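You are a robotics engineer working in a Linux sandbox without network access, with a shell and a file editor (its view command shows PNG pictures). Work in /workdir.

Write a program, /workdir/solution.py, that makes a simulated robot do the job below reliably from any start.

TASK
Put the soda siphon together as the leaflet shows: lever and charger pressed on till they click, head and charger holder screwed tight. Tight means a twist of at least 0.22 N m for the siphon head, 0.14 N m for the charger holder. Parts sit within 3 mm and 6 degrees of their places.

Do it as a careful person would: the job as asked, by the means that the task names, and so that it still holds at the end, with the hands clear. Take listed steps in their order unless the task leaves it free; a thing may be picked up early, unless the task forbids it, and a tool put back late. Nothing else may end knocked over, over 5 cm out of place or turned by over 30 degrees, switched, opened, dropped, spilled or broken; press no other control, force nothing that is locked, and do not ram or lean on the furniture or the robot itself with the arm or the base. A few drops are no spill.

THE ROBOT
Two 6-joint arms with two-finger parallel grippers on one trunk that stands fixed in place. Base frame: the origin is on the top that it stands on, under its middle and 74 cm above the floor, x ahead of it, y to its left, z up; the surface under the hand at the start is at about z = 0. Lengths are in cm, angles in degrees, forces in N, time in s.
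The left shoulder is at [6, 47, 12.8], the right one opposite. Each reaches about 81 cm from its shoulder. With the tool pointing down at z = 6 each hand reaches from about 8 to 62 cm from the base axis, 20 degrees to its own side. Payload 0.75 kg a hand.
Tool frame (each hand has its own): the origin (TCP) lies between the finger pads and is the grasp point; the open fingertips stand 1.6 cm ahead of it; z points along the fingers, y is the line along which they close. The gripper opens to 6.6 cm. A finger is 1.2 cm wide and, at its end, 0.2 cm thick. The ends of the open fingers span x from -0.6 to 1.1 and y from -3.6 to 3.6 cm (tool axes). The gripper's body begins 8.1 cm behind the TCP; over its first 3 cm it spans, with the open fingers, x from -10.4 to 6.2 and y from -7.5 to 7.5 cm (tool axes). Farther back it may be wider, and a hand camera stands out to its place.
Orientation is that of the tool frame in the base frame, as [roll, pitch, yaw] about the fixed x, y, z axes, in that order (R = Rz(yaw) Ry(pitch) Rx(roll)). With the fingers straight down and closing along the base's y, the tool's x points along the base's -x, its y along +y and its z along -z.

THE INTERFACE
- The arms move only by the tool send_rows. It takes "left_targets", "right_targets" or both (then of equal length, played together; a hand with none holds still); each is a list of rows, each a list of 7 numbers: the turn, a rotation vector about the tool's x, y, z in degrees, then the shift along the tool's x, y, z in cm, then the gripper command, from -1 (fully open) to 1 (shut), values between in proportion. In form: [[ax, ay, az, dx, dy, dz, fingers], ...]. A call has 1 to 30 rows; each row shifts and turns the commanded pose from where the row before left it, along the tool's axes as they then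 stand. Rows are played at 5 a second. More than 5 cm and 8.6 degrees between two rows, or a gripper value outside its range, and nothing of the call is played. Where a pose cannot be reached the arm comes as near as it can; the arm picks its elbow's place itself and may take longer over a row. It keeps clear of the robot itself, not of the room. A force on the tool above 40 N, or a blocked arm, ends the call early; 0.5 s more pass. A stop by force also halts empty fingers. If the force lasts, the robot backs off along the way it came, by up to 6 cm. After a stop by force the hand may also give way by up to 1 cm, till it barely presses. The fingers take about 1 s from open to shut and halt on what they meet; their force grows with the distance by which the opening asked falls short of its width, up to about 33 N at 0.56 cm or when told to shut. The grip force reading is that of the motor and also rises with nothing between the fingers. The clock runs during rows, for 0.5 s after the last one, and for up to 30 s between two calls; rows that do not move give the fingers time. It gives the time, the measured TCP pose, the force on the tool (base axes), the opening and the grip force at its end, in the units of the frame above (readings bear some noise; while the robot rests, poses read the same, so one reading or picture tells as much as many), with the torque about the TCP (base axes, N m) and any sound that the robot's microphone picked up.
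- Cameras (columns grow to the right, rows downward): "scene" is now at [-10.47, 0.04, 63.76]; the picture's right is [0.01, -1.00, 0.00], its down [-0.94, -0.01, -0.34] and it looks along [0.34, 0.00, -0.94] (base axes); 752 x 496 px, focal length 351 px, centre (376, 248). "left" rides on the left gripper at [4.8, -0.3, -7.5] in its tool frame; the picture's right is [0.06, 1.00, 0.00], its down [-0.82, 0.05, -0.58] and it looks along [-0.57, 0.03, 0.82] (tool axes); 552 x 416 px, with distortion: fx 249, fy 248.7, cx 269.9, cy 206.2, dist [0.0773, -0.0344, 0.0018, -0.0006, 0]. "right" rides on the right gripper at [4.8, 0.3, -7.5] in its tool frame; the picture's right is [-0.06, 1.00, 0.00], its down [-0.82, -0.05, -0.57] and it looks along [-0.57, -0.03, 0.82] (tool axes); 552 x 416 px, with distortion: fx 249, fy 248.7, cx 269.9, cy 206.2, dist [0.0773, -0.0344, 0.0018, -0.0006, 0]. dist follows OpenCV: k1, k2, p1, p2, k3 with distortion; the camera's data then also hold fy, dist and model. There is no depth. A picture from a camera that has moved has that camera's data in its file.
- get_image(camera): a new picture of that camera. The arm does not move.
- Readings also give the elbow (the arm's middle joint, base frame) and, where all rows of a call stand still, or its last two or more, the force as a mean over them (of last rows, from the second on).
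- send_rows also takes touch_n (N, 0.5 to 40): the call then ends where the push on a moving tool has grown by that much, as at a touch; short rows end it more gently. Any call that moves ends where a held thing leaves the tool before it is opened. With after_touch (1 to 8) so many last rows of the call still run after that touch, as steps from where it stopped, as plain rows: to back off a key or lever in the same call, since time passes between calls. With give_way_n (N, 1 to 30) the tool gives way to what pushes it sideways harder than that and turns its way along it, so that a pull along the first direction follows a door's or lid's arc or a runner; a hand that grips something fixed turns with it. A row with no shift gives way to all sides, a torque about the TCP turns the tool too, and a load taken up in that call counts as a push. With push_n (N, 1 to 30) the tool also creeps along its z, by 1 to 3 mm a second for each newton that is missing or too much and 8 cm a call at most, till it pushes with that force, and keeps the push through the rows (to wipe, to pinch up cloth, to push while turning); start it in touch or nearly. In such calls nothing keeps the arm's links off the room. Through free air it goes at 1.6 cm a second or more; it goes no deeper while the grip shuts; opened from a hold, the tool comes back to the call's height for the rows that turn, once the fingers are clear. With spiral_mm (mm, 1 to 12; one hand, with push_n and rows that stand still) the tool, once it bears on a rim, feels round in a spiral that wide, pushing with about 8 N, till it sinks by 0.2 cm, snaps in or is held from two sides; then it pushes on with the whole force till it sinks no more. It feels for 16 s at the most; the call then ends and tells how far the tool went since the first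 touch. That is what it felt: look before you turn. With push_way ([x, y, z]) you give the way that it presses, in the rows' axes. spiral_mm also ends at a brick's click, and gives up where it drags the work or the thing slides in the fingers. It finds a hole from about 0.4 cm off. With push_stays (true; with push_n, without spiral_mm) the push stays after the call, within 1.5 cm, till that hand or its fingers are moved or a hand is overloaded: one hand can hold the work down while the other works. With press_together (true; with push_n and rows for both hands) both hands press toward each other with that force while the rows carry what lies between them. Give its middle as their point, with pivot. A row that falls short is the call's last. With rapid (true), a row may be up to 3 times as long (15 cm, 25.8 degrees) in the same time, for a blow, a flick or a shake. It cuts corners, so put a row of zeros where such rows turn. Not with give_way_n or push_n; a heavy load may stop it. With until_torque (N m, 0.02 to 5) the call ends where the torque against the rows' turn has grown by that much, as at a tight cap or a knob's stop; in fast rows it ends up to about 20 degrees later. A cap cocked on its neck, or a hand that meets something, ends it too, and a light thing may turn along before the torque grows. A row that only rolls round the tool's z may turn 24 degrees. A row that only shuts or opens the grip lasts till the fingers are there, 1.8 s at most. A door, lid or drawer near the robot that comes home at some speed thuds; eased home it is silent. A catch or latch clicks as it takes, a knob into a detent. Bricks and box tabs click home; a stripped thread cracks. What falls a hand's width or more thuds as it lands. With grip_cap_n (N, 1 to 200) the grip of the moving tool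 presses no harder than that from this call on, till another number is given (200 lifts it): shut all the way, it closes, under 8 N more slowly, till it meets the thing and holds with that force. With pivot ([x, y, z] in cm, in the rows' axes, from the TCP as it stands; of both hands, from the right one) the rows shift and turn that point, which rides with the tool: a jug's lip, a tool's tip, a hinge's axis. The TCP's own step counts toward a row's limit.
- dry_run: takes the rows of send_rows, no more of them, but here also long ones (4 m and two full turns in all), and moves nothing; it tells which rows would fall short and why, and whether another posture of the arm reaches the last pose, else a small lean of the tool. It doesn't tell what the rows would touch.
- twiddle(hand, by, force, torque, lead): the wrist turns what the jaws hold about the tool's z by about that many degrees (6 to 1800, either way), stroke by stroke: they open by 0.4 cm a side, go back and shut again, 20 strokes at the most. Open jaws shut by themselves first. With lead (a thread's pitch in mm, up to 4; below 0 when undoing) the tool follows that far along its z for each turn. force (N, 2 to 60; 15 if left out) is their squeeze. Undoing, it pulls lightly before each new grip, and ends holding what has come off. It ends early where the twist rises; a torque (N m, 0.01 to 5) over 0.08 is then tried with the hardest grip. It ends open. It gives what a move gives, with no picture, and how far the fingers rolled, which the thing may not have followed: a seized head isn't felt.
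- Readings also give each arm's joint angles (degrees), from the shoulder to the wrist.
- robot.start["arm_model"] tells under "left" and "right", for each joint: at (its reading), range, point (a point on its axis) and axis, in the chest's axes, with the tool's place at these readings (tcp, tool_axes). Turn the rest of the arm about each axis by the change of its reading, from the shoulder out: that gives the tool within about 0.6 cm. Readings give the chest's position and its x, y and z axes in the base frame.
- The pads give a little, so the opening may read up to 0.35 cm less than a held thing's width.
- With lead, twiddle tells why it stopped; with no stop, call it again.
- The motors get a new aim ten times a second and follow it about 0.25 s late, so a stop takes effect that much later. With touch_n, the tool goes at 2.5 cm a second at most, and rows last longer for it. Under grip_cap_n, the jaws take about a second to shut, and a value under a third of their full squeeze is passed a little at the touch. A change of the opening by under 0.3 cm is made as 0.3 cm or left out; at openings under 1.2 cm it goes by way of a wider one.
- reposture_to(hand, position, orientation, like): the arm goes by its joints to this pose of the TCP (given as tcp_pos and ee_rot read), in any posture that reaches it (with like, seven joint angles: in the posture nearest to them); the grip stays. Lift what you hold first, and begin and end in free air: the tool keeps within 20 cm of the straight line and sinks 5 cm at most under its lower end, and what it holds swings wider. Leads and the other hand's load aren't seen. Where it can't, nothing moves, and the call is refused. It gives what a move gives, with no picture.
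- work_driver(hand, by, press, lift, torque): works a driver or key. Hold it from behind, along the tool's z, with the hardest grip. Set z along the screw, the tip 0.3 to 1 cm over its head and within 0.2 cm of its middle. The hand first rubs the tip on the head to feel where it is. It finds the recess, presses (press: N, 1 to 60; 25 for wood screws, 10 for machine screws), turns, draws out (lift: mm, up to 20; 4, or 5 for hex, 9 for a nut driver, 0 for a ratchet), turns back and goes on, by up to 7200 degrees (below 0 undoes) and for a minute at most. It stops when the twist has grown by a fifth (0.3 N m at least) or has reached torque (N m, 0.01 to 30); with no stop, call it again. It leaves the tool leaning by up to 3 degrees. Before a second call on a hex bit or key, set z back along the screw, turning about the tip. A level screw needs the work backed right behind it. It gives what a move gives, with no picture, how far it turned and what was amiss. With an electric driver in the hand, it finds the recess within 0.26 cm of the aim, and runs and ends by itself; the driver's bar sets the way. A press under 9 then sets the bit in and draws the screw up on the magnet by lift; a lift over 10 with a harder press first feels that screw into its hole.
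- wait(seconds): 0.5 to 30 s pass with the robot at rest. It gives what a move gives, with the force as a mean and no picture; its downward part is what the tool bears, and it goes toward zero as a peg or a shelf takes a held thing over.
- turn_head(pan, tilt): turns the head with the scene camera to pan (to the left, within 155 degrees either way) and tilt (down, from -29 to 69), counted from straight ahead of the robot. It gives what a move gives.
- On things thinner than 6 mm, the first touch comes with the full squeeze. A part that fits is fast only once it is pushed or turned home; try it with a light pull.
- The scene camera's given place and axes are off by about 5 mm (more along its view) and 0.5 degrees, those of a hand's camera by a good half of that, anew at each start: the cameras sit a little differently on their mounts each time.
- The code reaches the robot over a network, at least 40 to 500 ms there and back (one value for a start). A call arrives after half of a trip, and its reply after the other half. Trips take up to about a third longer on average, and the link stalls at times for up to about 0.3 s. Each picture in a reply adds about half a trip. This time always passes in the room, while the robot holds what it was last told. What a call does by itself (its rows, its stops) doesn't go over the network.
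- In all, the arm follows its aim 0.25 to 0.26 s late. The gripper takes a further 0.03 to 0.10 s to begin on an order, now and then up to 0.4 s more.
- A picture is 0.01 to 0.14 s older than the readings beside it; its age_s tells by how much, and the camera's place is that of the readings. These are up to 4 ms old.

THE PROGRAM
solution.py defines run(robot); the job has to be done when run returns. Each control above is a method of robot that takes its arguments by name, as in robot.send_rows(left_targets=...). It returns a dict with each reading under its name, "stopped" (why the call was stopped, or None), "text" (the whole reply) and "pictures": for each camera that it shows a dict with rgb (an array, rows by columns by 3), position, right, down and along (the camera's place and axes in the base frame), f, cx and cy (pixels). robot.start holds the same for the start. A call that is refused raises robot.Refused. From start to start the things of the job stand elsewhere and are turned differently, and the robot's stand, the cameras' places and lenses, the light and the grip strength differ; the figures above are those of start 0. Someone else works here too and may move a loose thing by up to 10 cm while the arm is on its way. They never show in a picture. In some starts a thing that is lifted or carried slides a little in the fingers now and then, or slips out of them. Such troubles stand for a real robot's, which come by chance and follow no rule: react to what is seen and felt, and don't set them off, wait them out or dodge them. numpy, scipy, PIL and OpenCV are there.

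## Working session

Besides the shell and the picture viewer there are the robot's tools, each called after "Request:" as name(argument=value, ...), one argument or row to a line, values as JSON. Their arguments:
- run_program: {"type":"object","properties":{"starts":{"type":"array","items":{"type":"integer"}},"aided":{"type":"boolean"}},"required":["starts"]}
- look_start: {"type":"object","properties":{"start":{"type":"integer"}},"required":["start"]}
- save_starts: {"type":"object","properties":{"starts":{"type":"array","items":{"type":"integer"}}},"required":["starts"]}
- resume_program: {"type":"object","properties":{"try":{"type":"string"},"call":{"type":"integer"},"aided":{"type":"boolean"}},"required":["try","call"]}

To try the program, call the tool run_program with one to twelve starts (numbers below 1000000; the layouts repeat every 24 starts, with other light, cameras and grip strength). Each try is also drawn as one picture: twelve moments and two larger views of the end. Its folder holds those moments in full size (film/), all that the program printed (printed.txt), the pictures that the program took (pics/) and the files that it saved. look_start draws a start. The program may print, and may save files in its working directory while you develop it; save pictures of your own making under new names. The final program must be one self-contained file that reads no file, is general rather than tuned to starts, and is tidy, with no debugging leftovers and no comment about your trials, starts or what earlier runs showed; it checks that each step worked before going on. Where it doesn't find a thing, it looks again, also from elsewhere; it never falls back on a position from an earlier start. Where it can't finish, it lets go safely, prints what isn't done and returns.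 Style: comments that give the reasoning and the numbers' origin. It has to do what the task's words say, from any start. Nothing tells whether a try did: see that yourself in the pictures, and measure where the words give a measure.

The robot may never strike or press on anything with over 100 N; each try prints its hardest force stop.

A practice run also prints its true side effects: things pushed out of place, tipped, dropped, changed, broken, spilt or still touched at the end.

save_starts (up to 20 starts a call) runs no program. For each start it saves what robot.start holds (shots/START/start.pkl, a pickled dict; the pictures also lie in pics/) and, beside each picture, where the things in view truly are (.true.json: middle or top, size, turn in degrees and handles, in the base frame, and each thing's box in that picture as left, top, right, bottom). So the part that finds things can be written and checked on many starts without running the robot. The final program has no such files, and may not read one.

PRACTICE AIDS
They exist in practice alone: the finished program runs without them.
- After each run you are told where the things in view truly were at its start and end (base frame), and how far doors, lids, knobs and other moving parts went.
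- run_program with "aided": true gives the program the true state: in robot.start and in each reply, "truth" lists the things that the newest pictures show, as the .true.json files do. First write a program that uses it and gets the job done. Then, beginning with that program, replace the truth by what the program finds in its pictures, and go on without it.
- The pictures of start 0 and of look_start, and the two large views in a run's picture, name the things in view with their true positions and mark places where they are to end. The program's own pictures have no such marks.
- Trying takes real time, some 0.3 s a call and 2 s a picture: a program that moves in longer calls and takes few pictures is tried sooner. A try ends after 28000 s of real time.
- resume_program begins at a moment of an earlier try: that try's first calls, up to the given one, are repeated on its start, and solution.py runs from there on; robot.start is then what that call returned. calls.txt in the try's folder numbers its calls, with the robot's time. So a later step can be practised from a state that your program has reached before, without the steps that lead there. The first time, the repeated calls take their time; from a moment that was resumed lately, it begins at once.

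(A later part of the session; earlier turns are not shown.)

Request:
run_program(
  starts=[266,267,268,269,270,271,272,273,274,275,276,277],
)

```text
start 266: the program ran to its end; ended at 1529 s after 654 calls; force stops 0; side effects: none; picture: runs/082_start266/film.png
truly, at the start (base frame, cm): soda siphon bottle middle [14.2, 0.7, 7.7], turned 154.0 degrees; neck tube middle [1.2, 12.9, 2.4], turned 155.0 degrees; dip tube middle [9.7, 25.9, 8.2], turned -79.0 degrees; gasket middle [-1.5, 30.6, 0.4], turned 103.0 degrees; siphon head middle [22.6, 11.6, 2.8], turned 158.0 degrees; siphon lever middle [24.2, -11.6, 0.9], turned -140.0 degrees; soda charger middle [26.6, 37.7, 0.9], turned -140.0 degrees; charger holder middle [-0.3, -29.5, 1.4], turned -170.0 degrees; drying block middle [9.7, 25.9, 1.5], turned -79.0 degrees; leaflet middle [43.5, 3.4, 13.3], turned -89.0 degrees
truly, at the end (base frame, cm): soda siphon bottle middle [12.7, 11.2, 7.7], turned 150.0 degrees; siphon head middle [14.9, 10.9, 17.0], turned 48.0 degrees; siphon lever middle [11.0, 12.7, 19.7], turned 48.0 degrees; charger holder middle [14.9, 13.7, 21.5], turned -54.0 degrees; drying block middle [9.7, 25.9, 1.5], turned -79.0 degrees
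The siphon is put together.

start 267: the program ran to its end; ended at 1459 s after 691 calls; force stops 0; side effects: none; picture: runs/082_start267/film.png
truly, at the start (base frame, cm): soda siphon bottle middle [32.3, 24.8, 7.7], turned -67.0 degrees; neck tube middle [0.7, 23.1, 2.4], turned -118.0 degrees; dip tube middle [18.6, 24.6, 8.2], turned -108.0 degrees; gasket middle [3.1, -7.2, 0.4], turned -175.0 degrees; siphon head middle [24.2, -15.8, 2.8], turned -14.0 degrees; siphon lever middle [17.5, -28.5, 0.9], turned 33.0 degrees; soda charger middle [12.5, 7.4, 0.9], turned 38.0 degrees; charger holder middle [19.3, -5.6, 1.4], turned 156.0 degrees; drying block middle [18.6, 24.6, 1.5], turned -108.0 degrees
truly, at the end (base frame, cm): soda siphon bottle middle [3.2, -14.0, 7.7], turned -123.0 degrees; siphon head middle [4.1, -16.1, 17.0], turned -11.0 degrees; siphon lever middle [3.7, -11.8, 19.8], turned -12.0 degrees; charger holder middle [6.6, -14.7, 21.6], turned -151.0 degrees; drying block middle [18.6, 24.6, 1.5], turned -108.0 degrees
Setback: the bottle had to be set down on the way
The siphon is put together.

start 268: the program ran to its end; ended at 1470 s after 682 calls; force stops 0; side effects: none; picture: runs/082_start268/film.png
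truly, at the start (base frame, cm): soda siphon bottle middle [17.8, -23.0, 7.7], turned 63.0 degrees; neck tube middle [10.5, 8.1, 2.4], turned -38.0 degrees; dip tube middle [26.3, 18.1, 8.2], turned -93.0 degrees; gasket middle [24.4, 38.0, 0.4], turned -59.0 degrees; siphon head middle [20.2, -1.8, 2.8], turned 168.0 degrees; siphon lever middle [7.2, -4.7, 0.9], turned -178.0 degrees; soda charger middle [11.0, 26.7, 0.9], turned -77.0 degrees; charger holder middle [1.1, -28.3, 1.4], turned 49.0 degrees; leaflet middle [42.2, 0.8, 13.3], turned -88.0 degrees; drying block middle [26.3, 18.1, 1.5], turned -93.0 degrees; leaflet middle [65.1, -4.0, 13.3], turned 90.0 degrees
truly, at the end (base frame, cm): soda siphon bottle middle [17.0, 7.8, 7.7], turned 75.0 degrees; siphon head middle [19.0, 6.8, 17.0], turned 29.0 degrees; siphon lever middle [15.9, 9.8, 19.7], turned 29.0 degrees; charger holder middle [19.9, 9.5, 21.5], turned -62.0 degrees; drying block middle [26.3, 18.1, 1.5], turned -93.0 degrees
The siphon is put together.

start 269: the program ran to its end; ended at 1480 s after 733 calls; force stops 0; side effects: none; picture: runs/082_start269/film.png
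truly, at the start (base frame, cm): soda siphon bottle middle [16.9, 3.2, 7.7], turned -120.0 degrees; neck tube middle [3.2, 24.8, 2.4], turned 27.0 degrees; dip tube middle [14.2, 25.0, 8.2], turned -98.0 degrees; gasket middle [3.6, 19.0, 0.4], turned -81.0 degrees; siphon head middle [12.6, -17.3, 2.8], turned -172.0 degrees; siphon lever middle [4.9, -31.0, 0.9], turned 4.0 degrees; soda charger middle [8.3, -7.4, 0.9], turned 52.0 degrees; charger holder middle [-2.5, -22.6, 1.4], turned 94.0 degrees; leaflet middle [38.1, -4.0, 13.3], turned -87.0 degrees; drying block middle [14.2, 25.0, 1.5], turned -98.0 degrees; leaflet middle [60.1, 1.0, 13.3], turned 90.0 degrees
truly, at the end (base frame, cm): soda siphon bottle middle [15.2, -7.5, 7.7], turned -133.0 degrees; siphon head middle [16.9, -6.0, 17.0], turned 97.0 degrees; siphon lever middle [12.9, -7.8, 19.7], turned 97.0 degrees; charger holder middle [14.7, -4.1, 21.5], turned -54.0 degrees; drying block middle [14.2, 25.0, 1.5], turned -98.0 degrees
Setback: the dip tube cannot be put there the way it is held
Setback: the dip tube cannot be put there the way it is held
Setback: the right arm was stopped: stopped in row 5 (right hand): the held thing left the tool; the commanded pose is now the measured one
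The siphon is put together.

start 270: the program ran to its end; ended at 1877 s after 883 calls; force stops 0; side effects: none; picture: runs/082_start270/film.png
truly, at the start (base frame, cm): soda siphon bottle middle [14.2, 2.7, 7.7], turned -68.0 degrees; neck tube middle [7.7, 34.8, 2.4], turned -106.0 degrees; dip tube middle [10.8, 18.7, 8.2], turned -85.0 degrees; gasket middle [20.0, 9.9, 0.4], turned 6.0 degrees; siphon head middle [-0.6, -11.8, 2.8], turned -74.0 degrees; siphon lever middle [16.7, -35.2, 0.9], turned -177.0 degrees; soda charger middle [7.4, -6.7, 0.9], turned -98.0 degrees; charger holder middle [14.9, -20.3, 1.4], turned 65.0 degrees; leaflet middle [40.8, 4.7, 13.3], turned -92.0 degrees; drying block middle [10.8, 18.7, 1.5], turned -85.0 degrees; leaflet middle [65.1, 6.0, 13.3], turned 90.0 degrees
truly, at the end (base frame, cm): soda siphon bottle middle [23.7, -12.7, 7.7], turned -94.0 degrees; siphon head middle [22.2, -11.0, 17.0], turned -174.0 degrees; siphon lever middle [23.9, -14.9, 19.7], turned -174.0 degrees; charger holder middle [20.3, -13.1, 21.5], turned 130.0 degrees; drying block middle [10.8, 18.7, 1.5], turned -85.0 degrees
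Setback: the head does not go in
Setback: the head does not go in
The siphon is put together.

start 271: the program ran to its end; ended at 1343 s after 642 calls; force stops 0; side effects: none; picture: runs/082_start271/film.png
truly, at the start (base frame, cm): soda siphon bottle middle [6.5, -9.8, 7.7], turned -105.0 degrees; neck tube middle [-2.3, 22.1, 2.4], turned 69.0 degrees; dip tube middle [16.8, 21.1, 8.2], turned -89.0 degrees; gasket middle [-0.9, 13.0, 0.4], turned -94.0 degrees; siphon head middle [21.2, -6.5, 2.8], turned 132.0 degrees; siphon lever middle [23.4, 4.9, 0.9], turned 56.0 degrees; soda charger middle [15.9, 35.5, 0.9], turned -65.0 degrees; charger holder middle [6.9, -27.8, 1.4], turned 161.0 degrees; drying block middle [16.8, 21.1, 1.5], turned -89.0 degrees
truly, at the end (base frame, cm): soda siphon bottle middle [6.9, 12.3, 7.7], turned -104.0 degrees; siphon head middle [8.9, 11.2, 17.0], turned 26.0 degrees; siphon lever middle [6.0, 14.4, 19.7], turned 26.0 degrees; charger holder middle [10.0, 13.8, 21.5], turned -59.0 degrees; drying block middle [16.8, 21.1, 1.5], turned -89.0 degrees
The siphon is put together.

start 272: the program ran to its end; ended at 1384 s after 658 calls; force stops 0; side effects: none; picture: runs/082_start272/film.png
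truly, at the start (base frame, cm): soda siphon bottle middle [12.3, -9.7, 7.7], turned -101.0 degrees; neck tube middle [0.4, 25.1, 2.4], turned 13.0 degrees; dip tube middle [18.0, 21.0, 8.2], turned -90.0 degrees; gasket middle [18.8, 6.1, 0.4], turned -75.0 degrees; siphon head middle [30.0, -28.2, 2.8], turned -15.0 degrees; siphon lever middle [22.7, -3.0, 0.9], turned 136.0 degrees; soda charger middle [11.1, 27.9, 0.9], turned -62.0 degrees; charger holder middle [7.0, -27.4, 1.4], turned -112.0 degrees; leaflet middle [42.8, 4.8, 13.3], turned -94.0 degrees; drying block middle [18.0, 21.0, 1.5], turned -90.0 degrees; leaflet middle [65.1, -4.0, 13.3], turned 90.0 degrees
truly, at the end (base frame, cm): soda siphon bottle middle [10.5, 6.5, 7.7], turned -100.0 degrees; siphon head middle [12.4, 5.3, 17.0], turned 24.0 degrees; siphon lever middle [9.5, 8.6, 19.7], turned 24.0 degrees; charger holder middle [13.6, 7.9, 21.5], turned -139.0 degrees; drying block middle [18.0, 21.0, 1.5], turned -90.0 degrees
Setback: the charger is not where it was
The siphon is put together.

start 273: the program ran to its end; ended at 1483 s after 748 calls; force stops 0; side effects: none; picture: runs/082_start273/film.png
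truly, at the start (base frame, cm): soda siphon bottle middle [19.2, 24.2, 7.7], turned 2.0 degrees; neck tube middle [-13.3, -20.4, 2.4], turned 72.0 degrees; dip tube middle [-0.2, -21.1, 8.2], turned 88.0 degrees; gasket middle [8.4, -22.1, 0.4], turned -16.0 degrees; siphon head middle [8.3, 23.3, 2.8], turned 58.0 degrees; siphon lever middle [-2.6, 31.2, 0.9], turned -48.0 degrees; soda charger middle [1.7, 11.4, 0.9], turned 127.0 degrees; charger holder middle [11.4, -0.5, 1.4], turned 75.0 degrees
truly, at the end (base frame, cm): soda siphon bottle middle [19.5, 14.8, 7.7], turned -27.0 degrees; siphon head middle [19.4, 12.5, 17.0], turned -36.0 degrees; siphon lever middle [20.8, 16.6, 19.7], turned -36.0 degrees; charger holder middle [22.2, 12.8, 21.5], turned -155.0 degrees; drying block middle [-0.2, -21.1, 1.5], turned 88.0 degrees
Setback: the gasket is not where it was
The siphon is put together.

start 274: the program ran to its end; ended at 1440 s after 706 calls; force stops 0; side effects: none; picture: runs/082_start274/film.png
truly, at the start (base frame, cm): soda siphon bottle middle [18.1, -19.1, 7.7], turned -172.0 degrees; neck tube middle [10.3, 18.0, 2.4], turned 128.0 degrees; dip tube middle [23.7, 20.0, 8.2], turned -79.0 degrees; gasket middle [29.5, 36.7, 0.4], turned 53.0 degrees; siphon head middle [22.8, 3.2, 2.8], turned -90.0 degrees; siphon lever middle [7.6, 7.6, 0.9], turned 151.0 degrees; soda charger middle [9.3, 25.2, 0.9], turned 73.0 degrees; charger holder middle [12.5, -6.5, 1.4], turned 169.0 degrees; leaflet middle [42.5, 8.2, 13.3], turned -87.0 degrees; drying block middle [23.7, 20.0, 1.5], turned -79.0 degrees; leaflet middle [65.1, 6.0, 13.3], turned 90.0 degrees
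truly, at the end (base frame, cm): soda siphon bottle middle [15.6, 10.2, 7.7], turned -157.0 degrees; siphon head middle [15.2, 12.4, 17.0], turned 156.0 degrees; siphon lever middle [14.6, 8.1, 19.7], turned 155.0 degrees; charger holder middle [12.5, 11.6, 21.5], turned -54.0 degrees; drying block middle [23.7, 20.0, 1.5], turned -79.0 degrees; leaflet middle [42.5, 8.2, 13.3], turned -87.0 degrees
The siphon is put together.

start 275: the program ran to its end; ended at 1531 s after 737 calls; force stops 0; side effects: none; picture: runs/082_start275/film.png
truly, at the start (base frame, cm): soda siphon bottle middle [21.8, 2.5, 7.7], turned 109.0 degrees; neck tube middle [28.8, 29.8, 2.4], turned 21.0 degrees; dip tube middle [15.9, 17.7, 8.2], turned -89.0 degrees; gasket middle [26.7, 13.5, 0.4], turned -166.0 degrees; siphon head middle [21.5, -20.5, 2.8], turned -31.0 degrees; siphon lever middle [26.8, -9.2, 0.9], turned 83.0 degrees; soda charger middle [6.7, 23.2, 0.9], turned -178.0 degrees; charger holder middle [16.6, -9.1, 1.4], turned 178.0 degrees; leaflet middle [42.8, -2.2, 13.3], turned -87.0 degrees; drying block middle [15.9, 17.7, 1.5], turned -89.0 degrees; leaflet middle [65.1, -4.0, 13.3], turned 90.0 degrees
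truly, at the end (base frame, cm): soda siphon bottle middle [3.7, 13.3, 7.7], turned 75.0 degrees; siphon head middle [1.5, 13.7, 17.0], turned -135.0 degrees; siphon lever middle [5.3, 11.7, 19.7], turned -135.0 degrees; charger holder middle [1.3, 10.9, 21.5], turned -34.0 degrees; drying block middle [15.9, 17.7, 1.5], turned -89.0 degrees
Setback: the fingers missed the gasket
The siphon is put together.

start 276: the program ran to its end; ended at 1565 s after 735 calls; force stops 0; side effects: none; picture: runs/082_start276/film.png
truly, at the start (base frame, cm): soda siphon bottle middle [16.3, -3.6, 7.7], turned 9.0 degrees; neck tube middle [15.4, 16.9, 2.4], turned 13.0 degrees; dip tube middle [6.0, 16.4, 8.2], turned -102.0 degrees; gasket middle [21.9, 17.8, 0.4], turned 106.0 degrees; siphon head middle [6.9, -11.8, 2.8], turned 175.0 degrees; siphon lever middle [24.9, -13.4, 0.9], turned 86.0 degrees; soda charger middle [16.6, 9.5, 0.9], turned -2.0 degrees; charger holder middle [15.3, -22.9, 1.4], turned -52.0 degrees; leaflet middle [42.2, -2.5, 13.3], turned -90.0 degrees; drying block middle [6.0, 16.4, 1.5], turned -102.0 degrees; leaflet middle [65.1, -4.0, 13.3], turned 90.0 degrees
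truly, at the end (base frame, cm): soda siphon bottle middle [26.6, 9.8, 7.7], turned 25.0 degrees; siphon head middle [26.3, 12.1, 17.0], turned 154.0 degrees; siphon lever middle [25.6, 7.8, 19.7], turned 154.0 degrees; charger holder middle [23.5, 11.3, 21.5], turned -80.0 degrees; drying block middle [6.0, 16.4, 1.5], turned -102.0 degrees
Setback: the neck tube is not where it was
Setback: the right arm was stopped: stopped in row 6 (right hand): the held thing left the tool; the commanded pose is now the measured one
The siphon is put together.

start 277: the program ran to its end; ended at 1431 s after 672 calls; force stops 0; side effects: none; picture: runs/082_start277/film.png
truly, at the start (base frame, cm): soda siphon bottle middle [12.0, 3.6, 7.7], turned -117.0 degrees; neck tube middle [3.6, 27.0, 2.4], turned 149.0 degrees; dip tube middle [20.7, 24.2, 8.2], turned -83.0 degrees; gasket middle [19.1, -7.1, 0.4], turned -10.0 degrees; siphon head middle [15.3, -21.8, 2.8], turned 134.0 degrees; siphon lever middle [4.9, -10.9, 0.9], turned -5.0 degrees; soda charger middle [9.0, -10.7, 0.9], turned -86.0 degrees; charger holder middle [3.5, -25.7, 1.4], turned -10.0 degrees; leaflet middle [42.7, -0.3, 13.3], turned -94.0 degrees; drying block middle [20.7, 24.2, 1.5], turned -83.0 degrees; leaflet middle [65.1, -4.0, 13.3], turned 90.0 degrees
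truly, at the end (base frame, cm): soda siphon bottle middle [12.3, 2.7, 7.7], turned -152.0 degrees; siphon head middle [13.4, 0.7, 17.0], turned -5.0 degrees; siphon lever middle [12.5, 4.9, 19.7], turned -5.0 degrees; charger holder middle [15.7, 2.4, 21.5], turned -81.0 degrees; drying block middle [20.7, 24.2, 1.5], turned -83.0 degrees
Setback: the right arm was stopped: stopped in row 8 (right hand): the held thing left the tool; the commanded pose is now the measured one
Setback: the left arm was stopped: stopped in row 30 (left hand): the held thing left the tool; the commanded pose is now the measured one
The siphon is put together.
```

```bash
cd /workdir; cmp solution.py runs/082_start277/solution.py && echo "solution.py = the one that ran"; cp solution.py bak/solution_082.py; ls runs/082_start277 runs/082_start277/film; for s in 269 276 277; do echo == $s; cat runs/082_start$s/printed.txt; grep -n -i -E "stop|left the" runs/082_start$s/calls.txt | head; done; cat src/m_fasten.py
```

```text
solution.py = the one that ran
runs/082_start277:
calls.txt
film
film.png
pics
printed.txt
solution.py

runs/082_start277/film:
00_0s.png
01_52s.png
02_108s.png
03_232s.png
04_342s.png
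05_477s.png
06_642s.png
07_816s.png
08_956s.png
09_1114s.png
10_1334s.png
11_1431s.png
== 269
Setback: the dip tube cannot be put there the way it is held
Setback: the dip tube cannot be put there the way it is held
Setback: the right arm was stopped: stopped in row 5 (right hand): the held thing left the tool; the commanded pose is now the measured one
The siphon is put together.
== 276
Setback: the neck tube is not where it was
Setback: the right arm was stopped: stopped in row 6 (right hand): the held thing left the tool; the commanded pose is now the measured one
The siphon is put together.
== 277
Setback: the right arm was stopped: stopped in row 8 (right hand): the held thing left the tool; the commanded pose is now the measured one
Setback: the left arm was stopped: stopped in row 30 (left hand): the held thing left the tool; the commanded pose is now the measured one
The siphon is put together.


# ---------------------------------------------------------------- making the parts fast

# How each part is met from straight above: the fingertips' height over its seat, the opening, and the turns of the hand
# that are allowed (on the head the fingers have to miss socket and spout). Last, the twist (N m, as read) to which it is
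# screwed. The reading includes about 0.1 of the wrist's friction, so both end at about twice what is asked.
Top = namedtuple("Top", "height opening azimuths twist")
TOPS = {
    "head": Top(1.7, 5.3, np.array([135, -45]), 0.56),
    "lever": Top(1.64, 0, np.arange(0, 360, 15), None),
    "charger": Top(4.3, 3.4, np.arange(0, 360, 15), None),
    "holder": Top(4.6, 4.2, np.arange(0, 360, 15), 0.36),
}
BITE = 0.2   # N m; a thread that runs free reads up to 0.14
ROLL = np.eye(6)[5]


class Fastener(Placer):
    def tops(self, name):
        """The tool's poses on the part from straight above. For screwing, the wrist's axis is the part's."""
        top, seat = TOPS[name], self.things[name] if name == "head" else seat_of(name, self.things)
        return seat @ pose(top.height * Z, aimed(top.azimuths, 0)) @ pose((0 if top.twist else -PAD_X, 0, -TIP))

    def reach_down(self, arm, name, margin=2.0):
        """Bring the hand down onto the part and, unless it is shut, take hold. Tell how far it can turn clockwise."""
        top, tools, loose = TOPS[name], self.tops(name), self.around("bottle", self.things)
        starts, costs = postures(arm, from_above(tools, 4), loose, opening=top.opening)
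        turns, room = np.arange(0.0, 345, 5), np.zeros(len(tools))
        for k in np.nonzero(costs < np.inf)[0] if top.twist else ():
            q = arm.joints(tools[k], np.sign(starts[k, 4])) - SIDE[arm.hand] * turns[:, None] * ROLL
            room[k] = 5 * np.argmin(in_range(q) & (arm.clearance(q, loose, opening=top.opening) > 0.5)) - 5
        # For a press, the camera should look across the line from the head's axis to the socket, to see both.
        k = (costs + (-room if top.twist else abs(np.cos(np.radians(top.azimuths))))).argmin()
        note("reach down", name, arm.hand, costs[k], room[k], starts[k])
        if costs[k] == np.inf:
            self.let_go()
            raise Setback(f"the {name} cannot be reached from above")
        arm.opening = top.opening
        arm.travel(starts[k], self.things, margin=margin)
        self.confirm("bottle", [self.look(arm)], 0.3)
        short = arm.approach(self.tops(name)[k], -Z, 0.9)
        note("short", short, arm.tool[:3, 3], self.things["head"][:3, 3])
        if short > 0.6:
            self.missing["bottle"] = self.things["bottle"]
            raise Setback(f"the fingers met something on their way to the {name}")
        if top.opening:
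            arm.grip(0, grip_cap_n=200)
            note("grip", name, arm.width, arm.reply[arm.hand + "_grasp_force"])
            if not holds(arm, GRIPS[name].width):
                self.lose(name)
                raise Setback(f"the fingers do not find the {name} on its seat")
        return room[k]

    def leave(self, arm, name):
        """Ease off, open, and rise."""
        arm.push(0 * Z, rows=4, hold=0)
        arm.grip(TOPS[name].opening)
        arm.slide(pose(4 * Z) @ arm.tool)

    def stroke(self, arm, name, room, twists):
        """Turn the held part clockwise by up to room: briskly while it runs free, in small steps once it bites. twists
        collects the readings. Pads that slip roll off the part in the end, so a dozen steps under load end the stroke."""
        way, start, loaded = -SIDE[arm.hand], arm.q[5], 0
        arm.push(-3 * Z, hold=0)
        while (rest := room - way * (arm.aim[5] - start)) > 1.5 and loaded < 12 and twists[-1] < TOPS[name].twist:
            if max(twists[-6:]) > BITE:
                arm.play([arm.aim + 1.5 * way * ROLL])
            else:   # the head's twist grows by 0.07 N m a degree, and a stop comes 0.25 s late: 4 degrees a row at most
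                count = int(min(rest, 108) / 4) + 1
                arm.play(arm.aim + np.outer(np.arange(1, count + 1) / count, min(rest, 108) * way * ROLL), until_torque=0.15)
            twists.append(max(arm.reply[arm.hand + "_torque"][2], 1.01 * BITE if arm.reply["stopped"] else 0))
            loaded += twists[-1] > BITE
            note("   twist", arm.q[5], twists[-1], arm.other.reply[arm.other.hand + "_torque"][2], arm.tool[:3, 3], arm.width)

    def screw(self, name):
        arm, twists, goal = self.steady(), [0.0], TOPS[name].twist
        for count in range(14):   # the head takes about seven strokes, the holder four
            room = self.reach_down(arm, name, 0.5 if count else 2)
            start = arm.tool
            self.stroke(arm, name, room, twists)
            self.things[name] = self.things[name] @ turn(gap(start, arm.tool)[5] * Z)
            # A weak grip may slip short of the goal. Three quarters of it are still more than is asked.
            if twists[-1] >= goal or sum(np.greater(twists, BITE)) > 30 and sorted(twists)[-3] > 0.75 * goal:
                self.fast.add(name)
            self.leave(arm, name)
            if name in self.fast:
                return self.park(arm)
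        raise Setback(f"the {name} does not come tight")

    def listen(self):
        """A snap tells that the newest push fit has gone home, a pop that one has come off again."""
        for sound in self.sounds * ("head" in self.fast):
            if sound == "snap":
                self.fast.add("charger" if "lever" in self.fast else "lever")
            else:
                self.fast.discard("charger" if "charger" in self.fast and "holder" not in self.fitted else "lever")
            for name in self.fast.intersection(self.fitted, ("lever", "charger")):
                self.things[name] = seat_of(name, self.things)
        self.sounds.clear()

    def bear_down(self, arm, name):
        """Press straight down, harder and harder, until the part snaps home, and leave it. Tell whether the hand sank
        farther instead than the part has to go."""
        start = arm.tool[2, 3]
        for force in range(6, 48, 2 + self.attempts):
            arm.push(-force * Z)
            note("   push", force, arm.bearing(-Z), arm.reply[arm.hand + "_force"], arm.tool[:3, 3], self.sounds)
            self.listen()
            sunk = arm.tool[2, 3] < start - 1.2
            if name in self.fast or sunk:
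                break
        arm.push(-2 * Z, rows=5)
        self.leave(arm, name)
        self.listen()
        return sunk and name not in self.fast

    def press(self, name):
        """The lever is pressed with the shut fingertips: fingers that open from it would pull it off again. The charger is
        held, since it jams if it leans. The pads slide at some 20 N; if a new grip does not help, its top is pressed."""
        arm = self.steady()
        self.reach_down(arm, name)
        start = arm.tool
        sunk = self.bear_down(arm, name)
        if sunk and name == "charger" and self.attempts > 1:   # its top is 2.2 cm above that hold when it is home
            arm.slide(pose(4 * Z) @ start)
            arm.grip(0.6)
            arm.approach(pose(2.2 * Z) @ start, -Z, 1.1)
            sunk = self.bear_down(arm, name)
        if sunk:
            self.lose(name)
        if name not in self.fast:
            raise Setback(f"the {name} has not clicked")
        self.park(arm)
```

View /workdir/runs/082_start277/film.png

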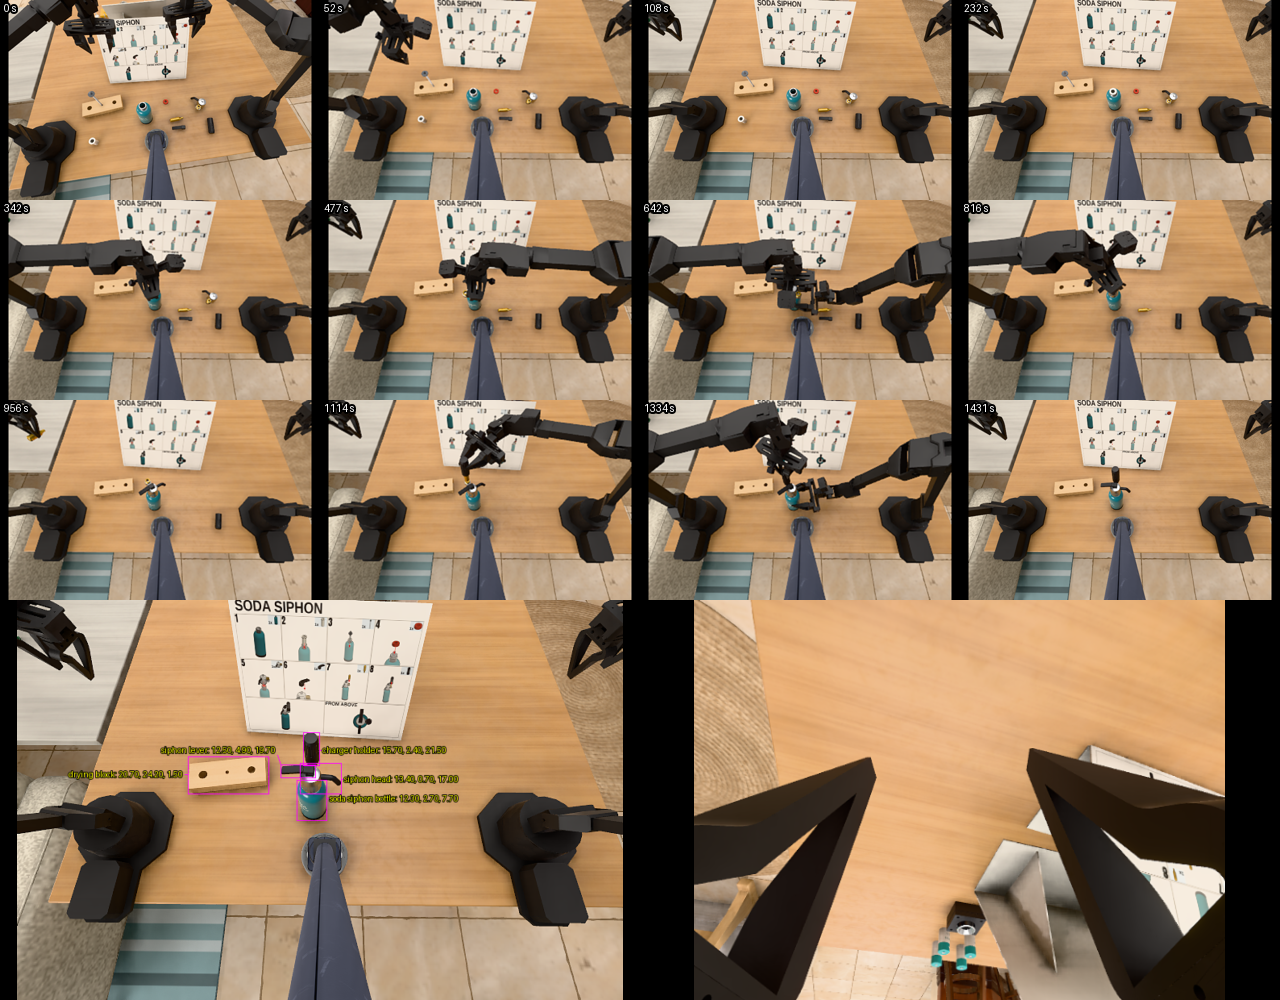

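```bash
cd /workdir; python3 - <<'E'
import cv2,glob,numpy as np
ims=[]
for s in range(266,278):
    f=sorted(glob.glob(f'runs/082_start{s}/film/*.png'))[-1]
    im=cv2.imread(f); im=cv2.resize(im,(500,int(500*im.shape[0]/im.shape[1])),interpolation=cv2.INTER_AREA)
    cv2.putText(im,str(s),(5,22),0,0.8,(0,0,0),4);cv2.putText(im,str(s),(5,22),0,0.8,(0,255,255),2)
    ims.append(im)
cv2.imwrite('view/ends082.png',np.vstack([np.hstack(ims[i:i+3]) for i in range(0,12,3)]))
E
for s in 269 276 277; do echo == $s; ls runs/082_start$s/pics | grep -c png; ls runs/082_start$s/pics | head -5; head -3 runs/082_start$s/calls.txt; done
```

```text
== 269
138
000_left.json
000_left.png
000_right.json
000_right.png
000_scene.json
1 1.2 s turn_head
2 1.2 s get_image
3 6.5 s send_rows
== 276
140
000_left.json
000_left.png
000_right.json
000_right.png
000_scene.json
1 1.2 s turn_head
2 1.4 s get_image
3 6.7 s send_rows
== 277
131
000_left.json
000_left.png
000_right.json
000_right.png
000_scene.json
1 1.2 s turn_head
2 1.3 s get_image
3 6.2 s send_rows
```

View /workdir/view/ends082.png

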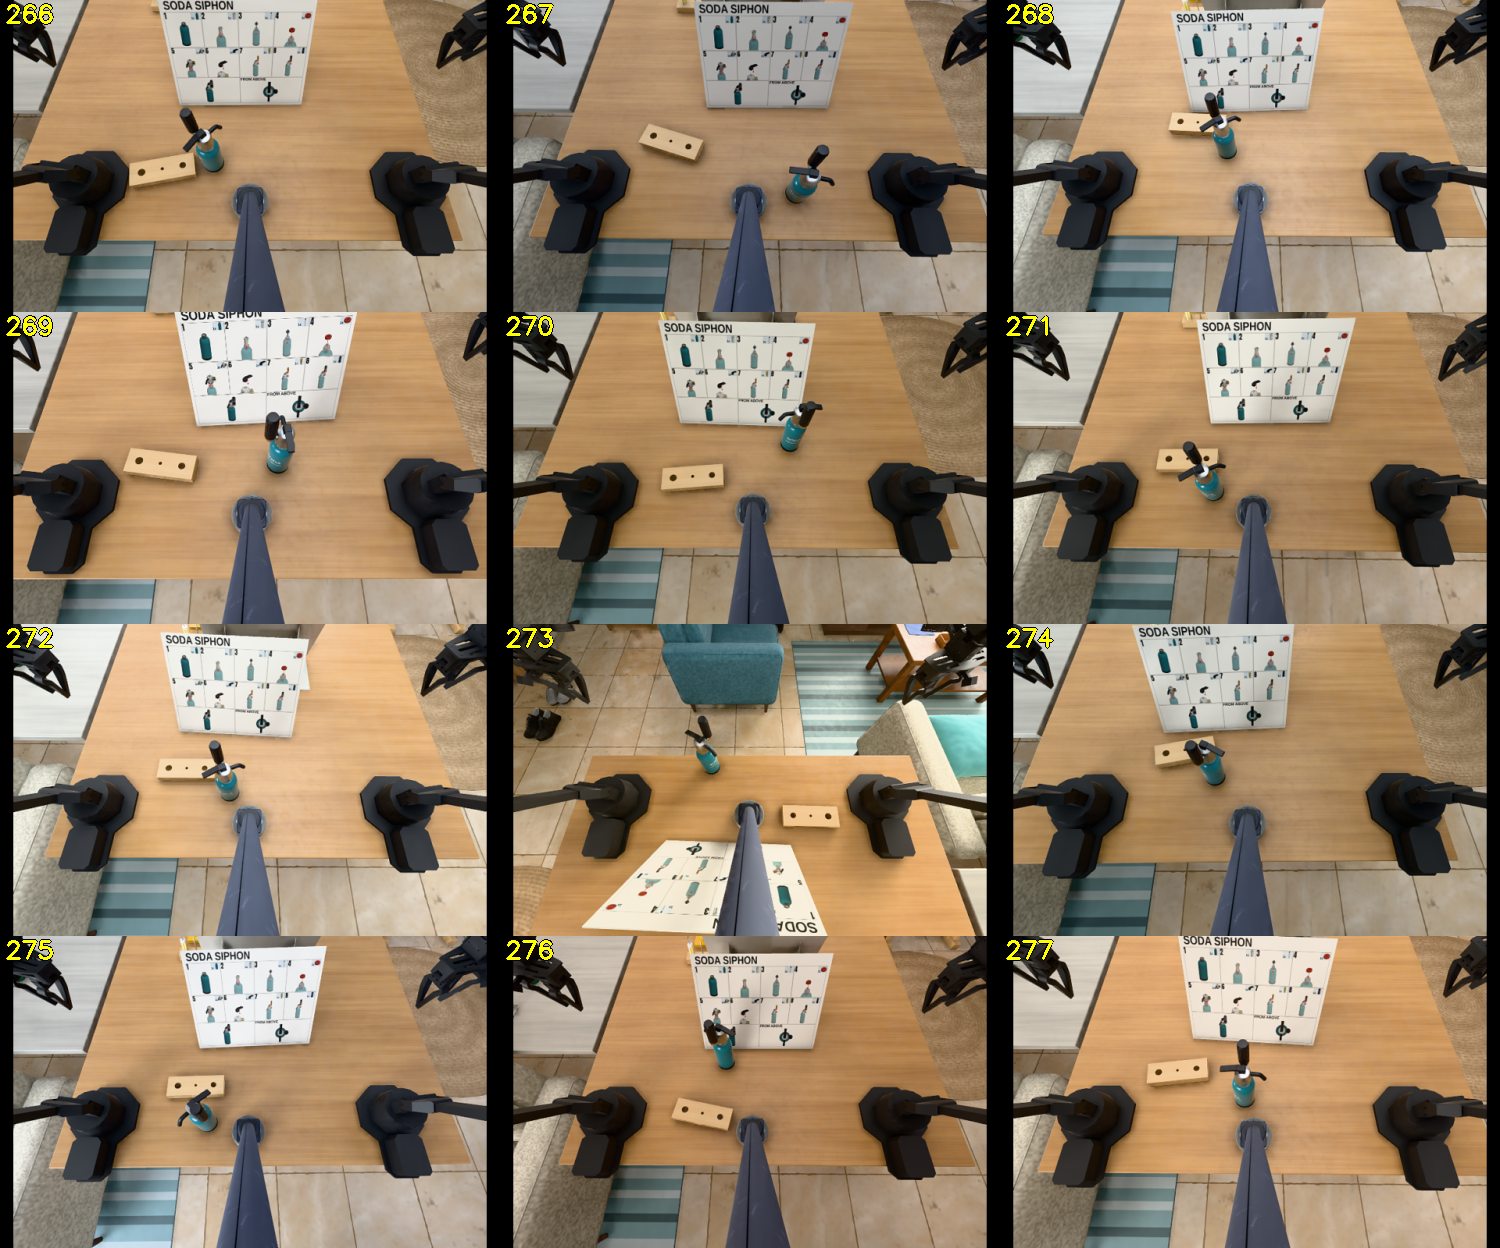

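```bash
cd /workdir; python3 - <<'E'
import numpy as np
# start: bottle xy, head xyz+turn, lever xyz+turn, holder xyz (from the truth printout)
D={266:((12.7,11.2),(14.9,10.9,17.0,48),(11.0,12.7,19.7,48),(14.9,13.7,21.5)),
267:((3.2,-14.0),(4.1,-16.1,17.0,-11),(3.7,-11.8,19.8,-12),(6.6,-14.7,21.6)),
268:((17.0,7.8),(19.0,6.8,17.0,29),(15.9,9.8,19.7,29),(19.9,9.5,21.5)),
269:((15.2,-7.5),(16.9,-6.0,17.0,97),(12.9,-7.8,19.7,97),(14.7,-4.1,21.5)),
270:((23.7,-12.7),(22.2,-11.0,17.0,-174),(23.9,-14.9,19.7,-174),(20.3,-13.1,21.5)),
271:((6.9,12.3),(8.9,11.2,17.0,26),(6.0,14.4,19.7,26),(10.0,13.8,21.5)),
272:((10.5,6.5),(12.4,5.3,17.0,24),(9.5,8.6,19.7,24),(13.6,7.9,21.5)),
273:((19.5,14.8),(19.4,12.5,17.0,-36),(20.8,16.6,19.7,-36),(22.2,12.8,21.5)),
274:((15.6,10.2),(15.2,12.4,17.0,156),(14.6,8.1,19.7,155),(12.5,11.6,21.5)),
275:((3.7,13.3),(1.5,13.7,17.0,-135),(5.3,11.7,19.7,-135),(1.3,10.9,21.5)),
276:((26.6,9.8),(26.3,12.1,17.0,154),(25.6,7.8,19.7,154),(23.5,11.3,21.5)),
277:((12.3,2.7),(13.4,0.7,17.0,-5),(12.5,4.9,19.7,-5),(15.7,2.4,21.5))}
rows=[]
for s,(b,h,l,c) in D.items():
    a=np.radians(h[3]);R=np.array([[np.cos(a),np.sin(a)],[-np.sin(a),np.cos(a)]])
    r=np.r_[R@(np.array(h[:2])-b),h[2],R@(np.array(l[:2])-b),l[2],l[3]-h[3],R@(np.array(c[:2])-b),c[2]];rows.append(r)
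np.set_printoptions(precision=2,suppress=True,linewidth=150)
rows=np.array(rows);print('head xyz | lever xyz turn | holder xyz, in the head\'s axes from the bottle axis');print(rows.mean(0));print(abs(rows-np.median(rows,0)).max(0))
E
python3 - <<'E'
import cv2,glob,numpy as np,os
for s in (269,276,277):
    fs=sorted(glob.glob(f'/workdir/runs/082_start{s}/pics/*.png'),key=lambda f:int(os.path.basename(f).split('_')[0]))[29:]
    ims=[]
    for f in fs:
        im=cv2.resize(cv2.imread(f),(150,113),interpolation=cv2.INTER_AREA);t=os.path.basename(f)[:5]
        cv2.putText(im,t,(2,11),0,0.4,(0,0,0),3);cv2.putText(im,t,(2,11),0,0.4,(0,255,255),1);ims.append(im)
    ims+=[ims[0]*0]*(-len(ims)%12)
    cv2.imwrite(f'/workdir/view/pics{s}.png',np.vstack([np.hstack(ims[i:i+12]) for i in range(0,len(ims),12)]))
E
```

```text
head xyz | lever xyz turn | holder xyz, in the head's axes from the bottle axis
[ 1.28 -1.87 17.    0.02  2.27 19.71 -0.17  3.41  0.01 21.51]
[0.04 0.07 0.   0.1  0.06 0.1  1.   0.08 0.08 0.1 ]
```

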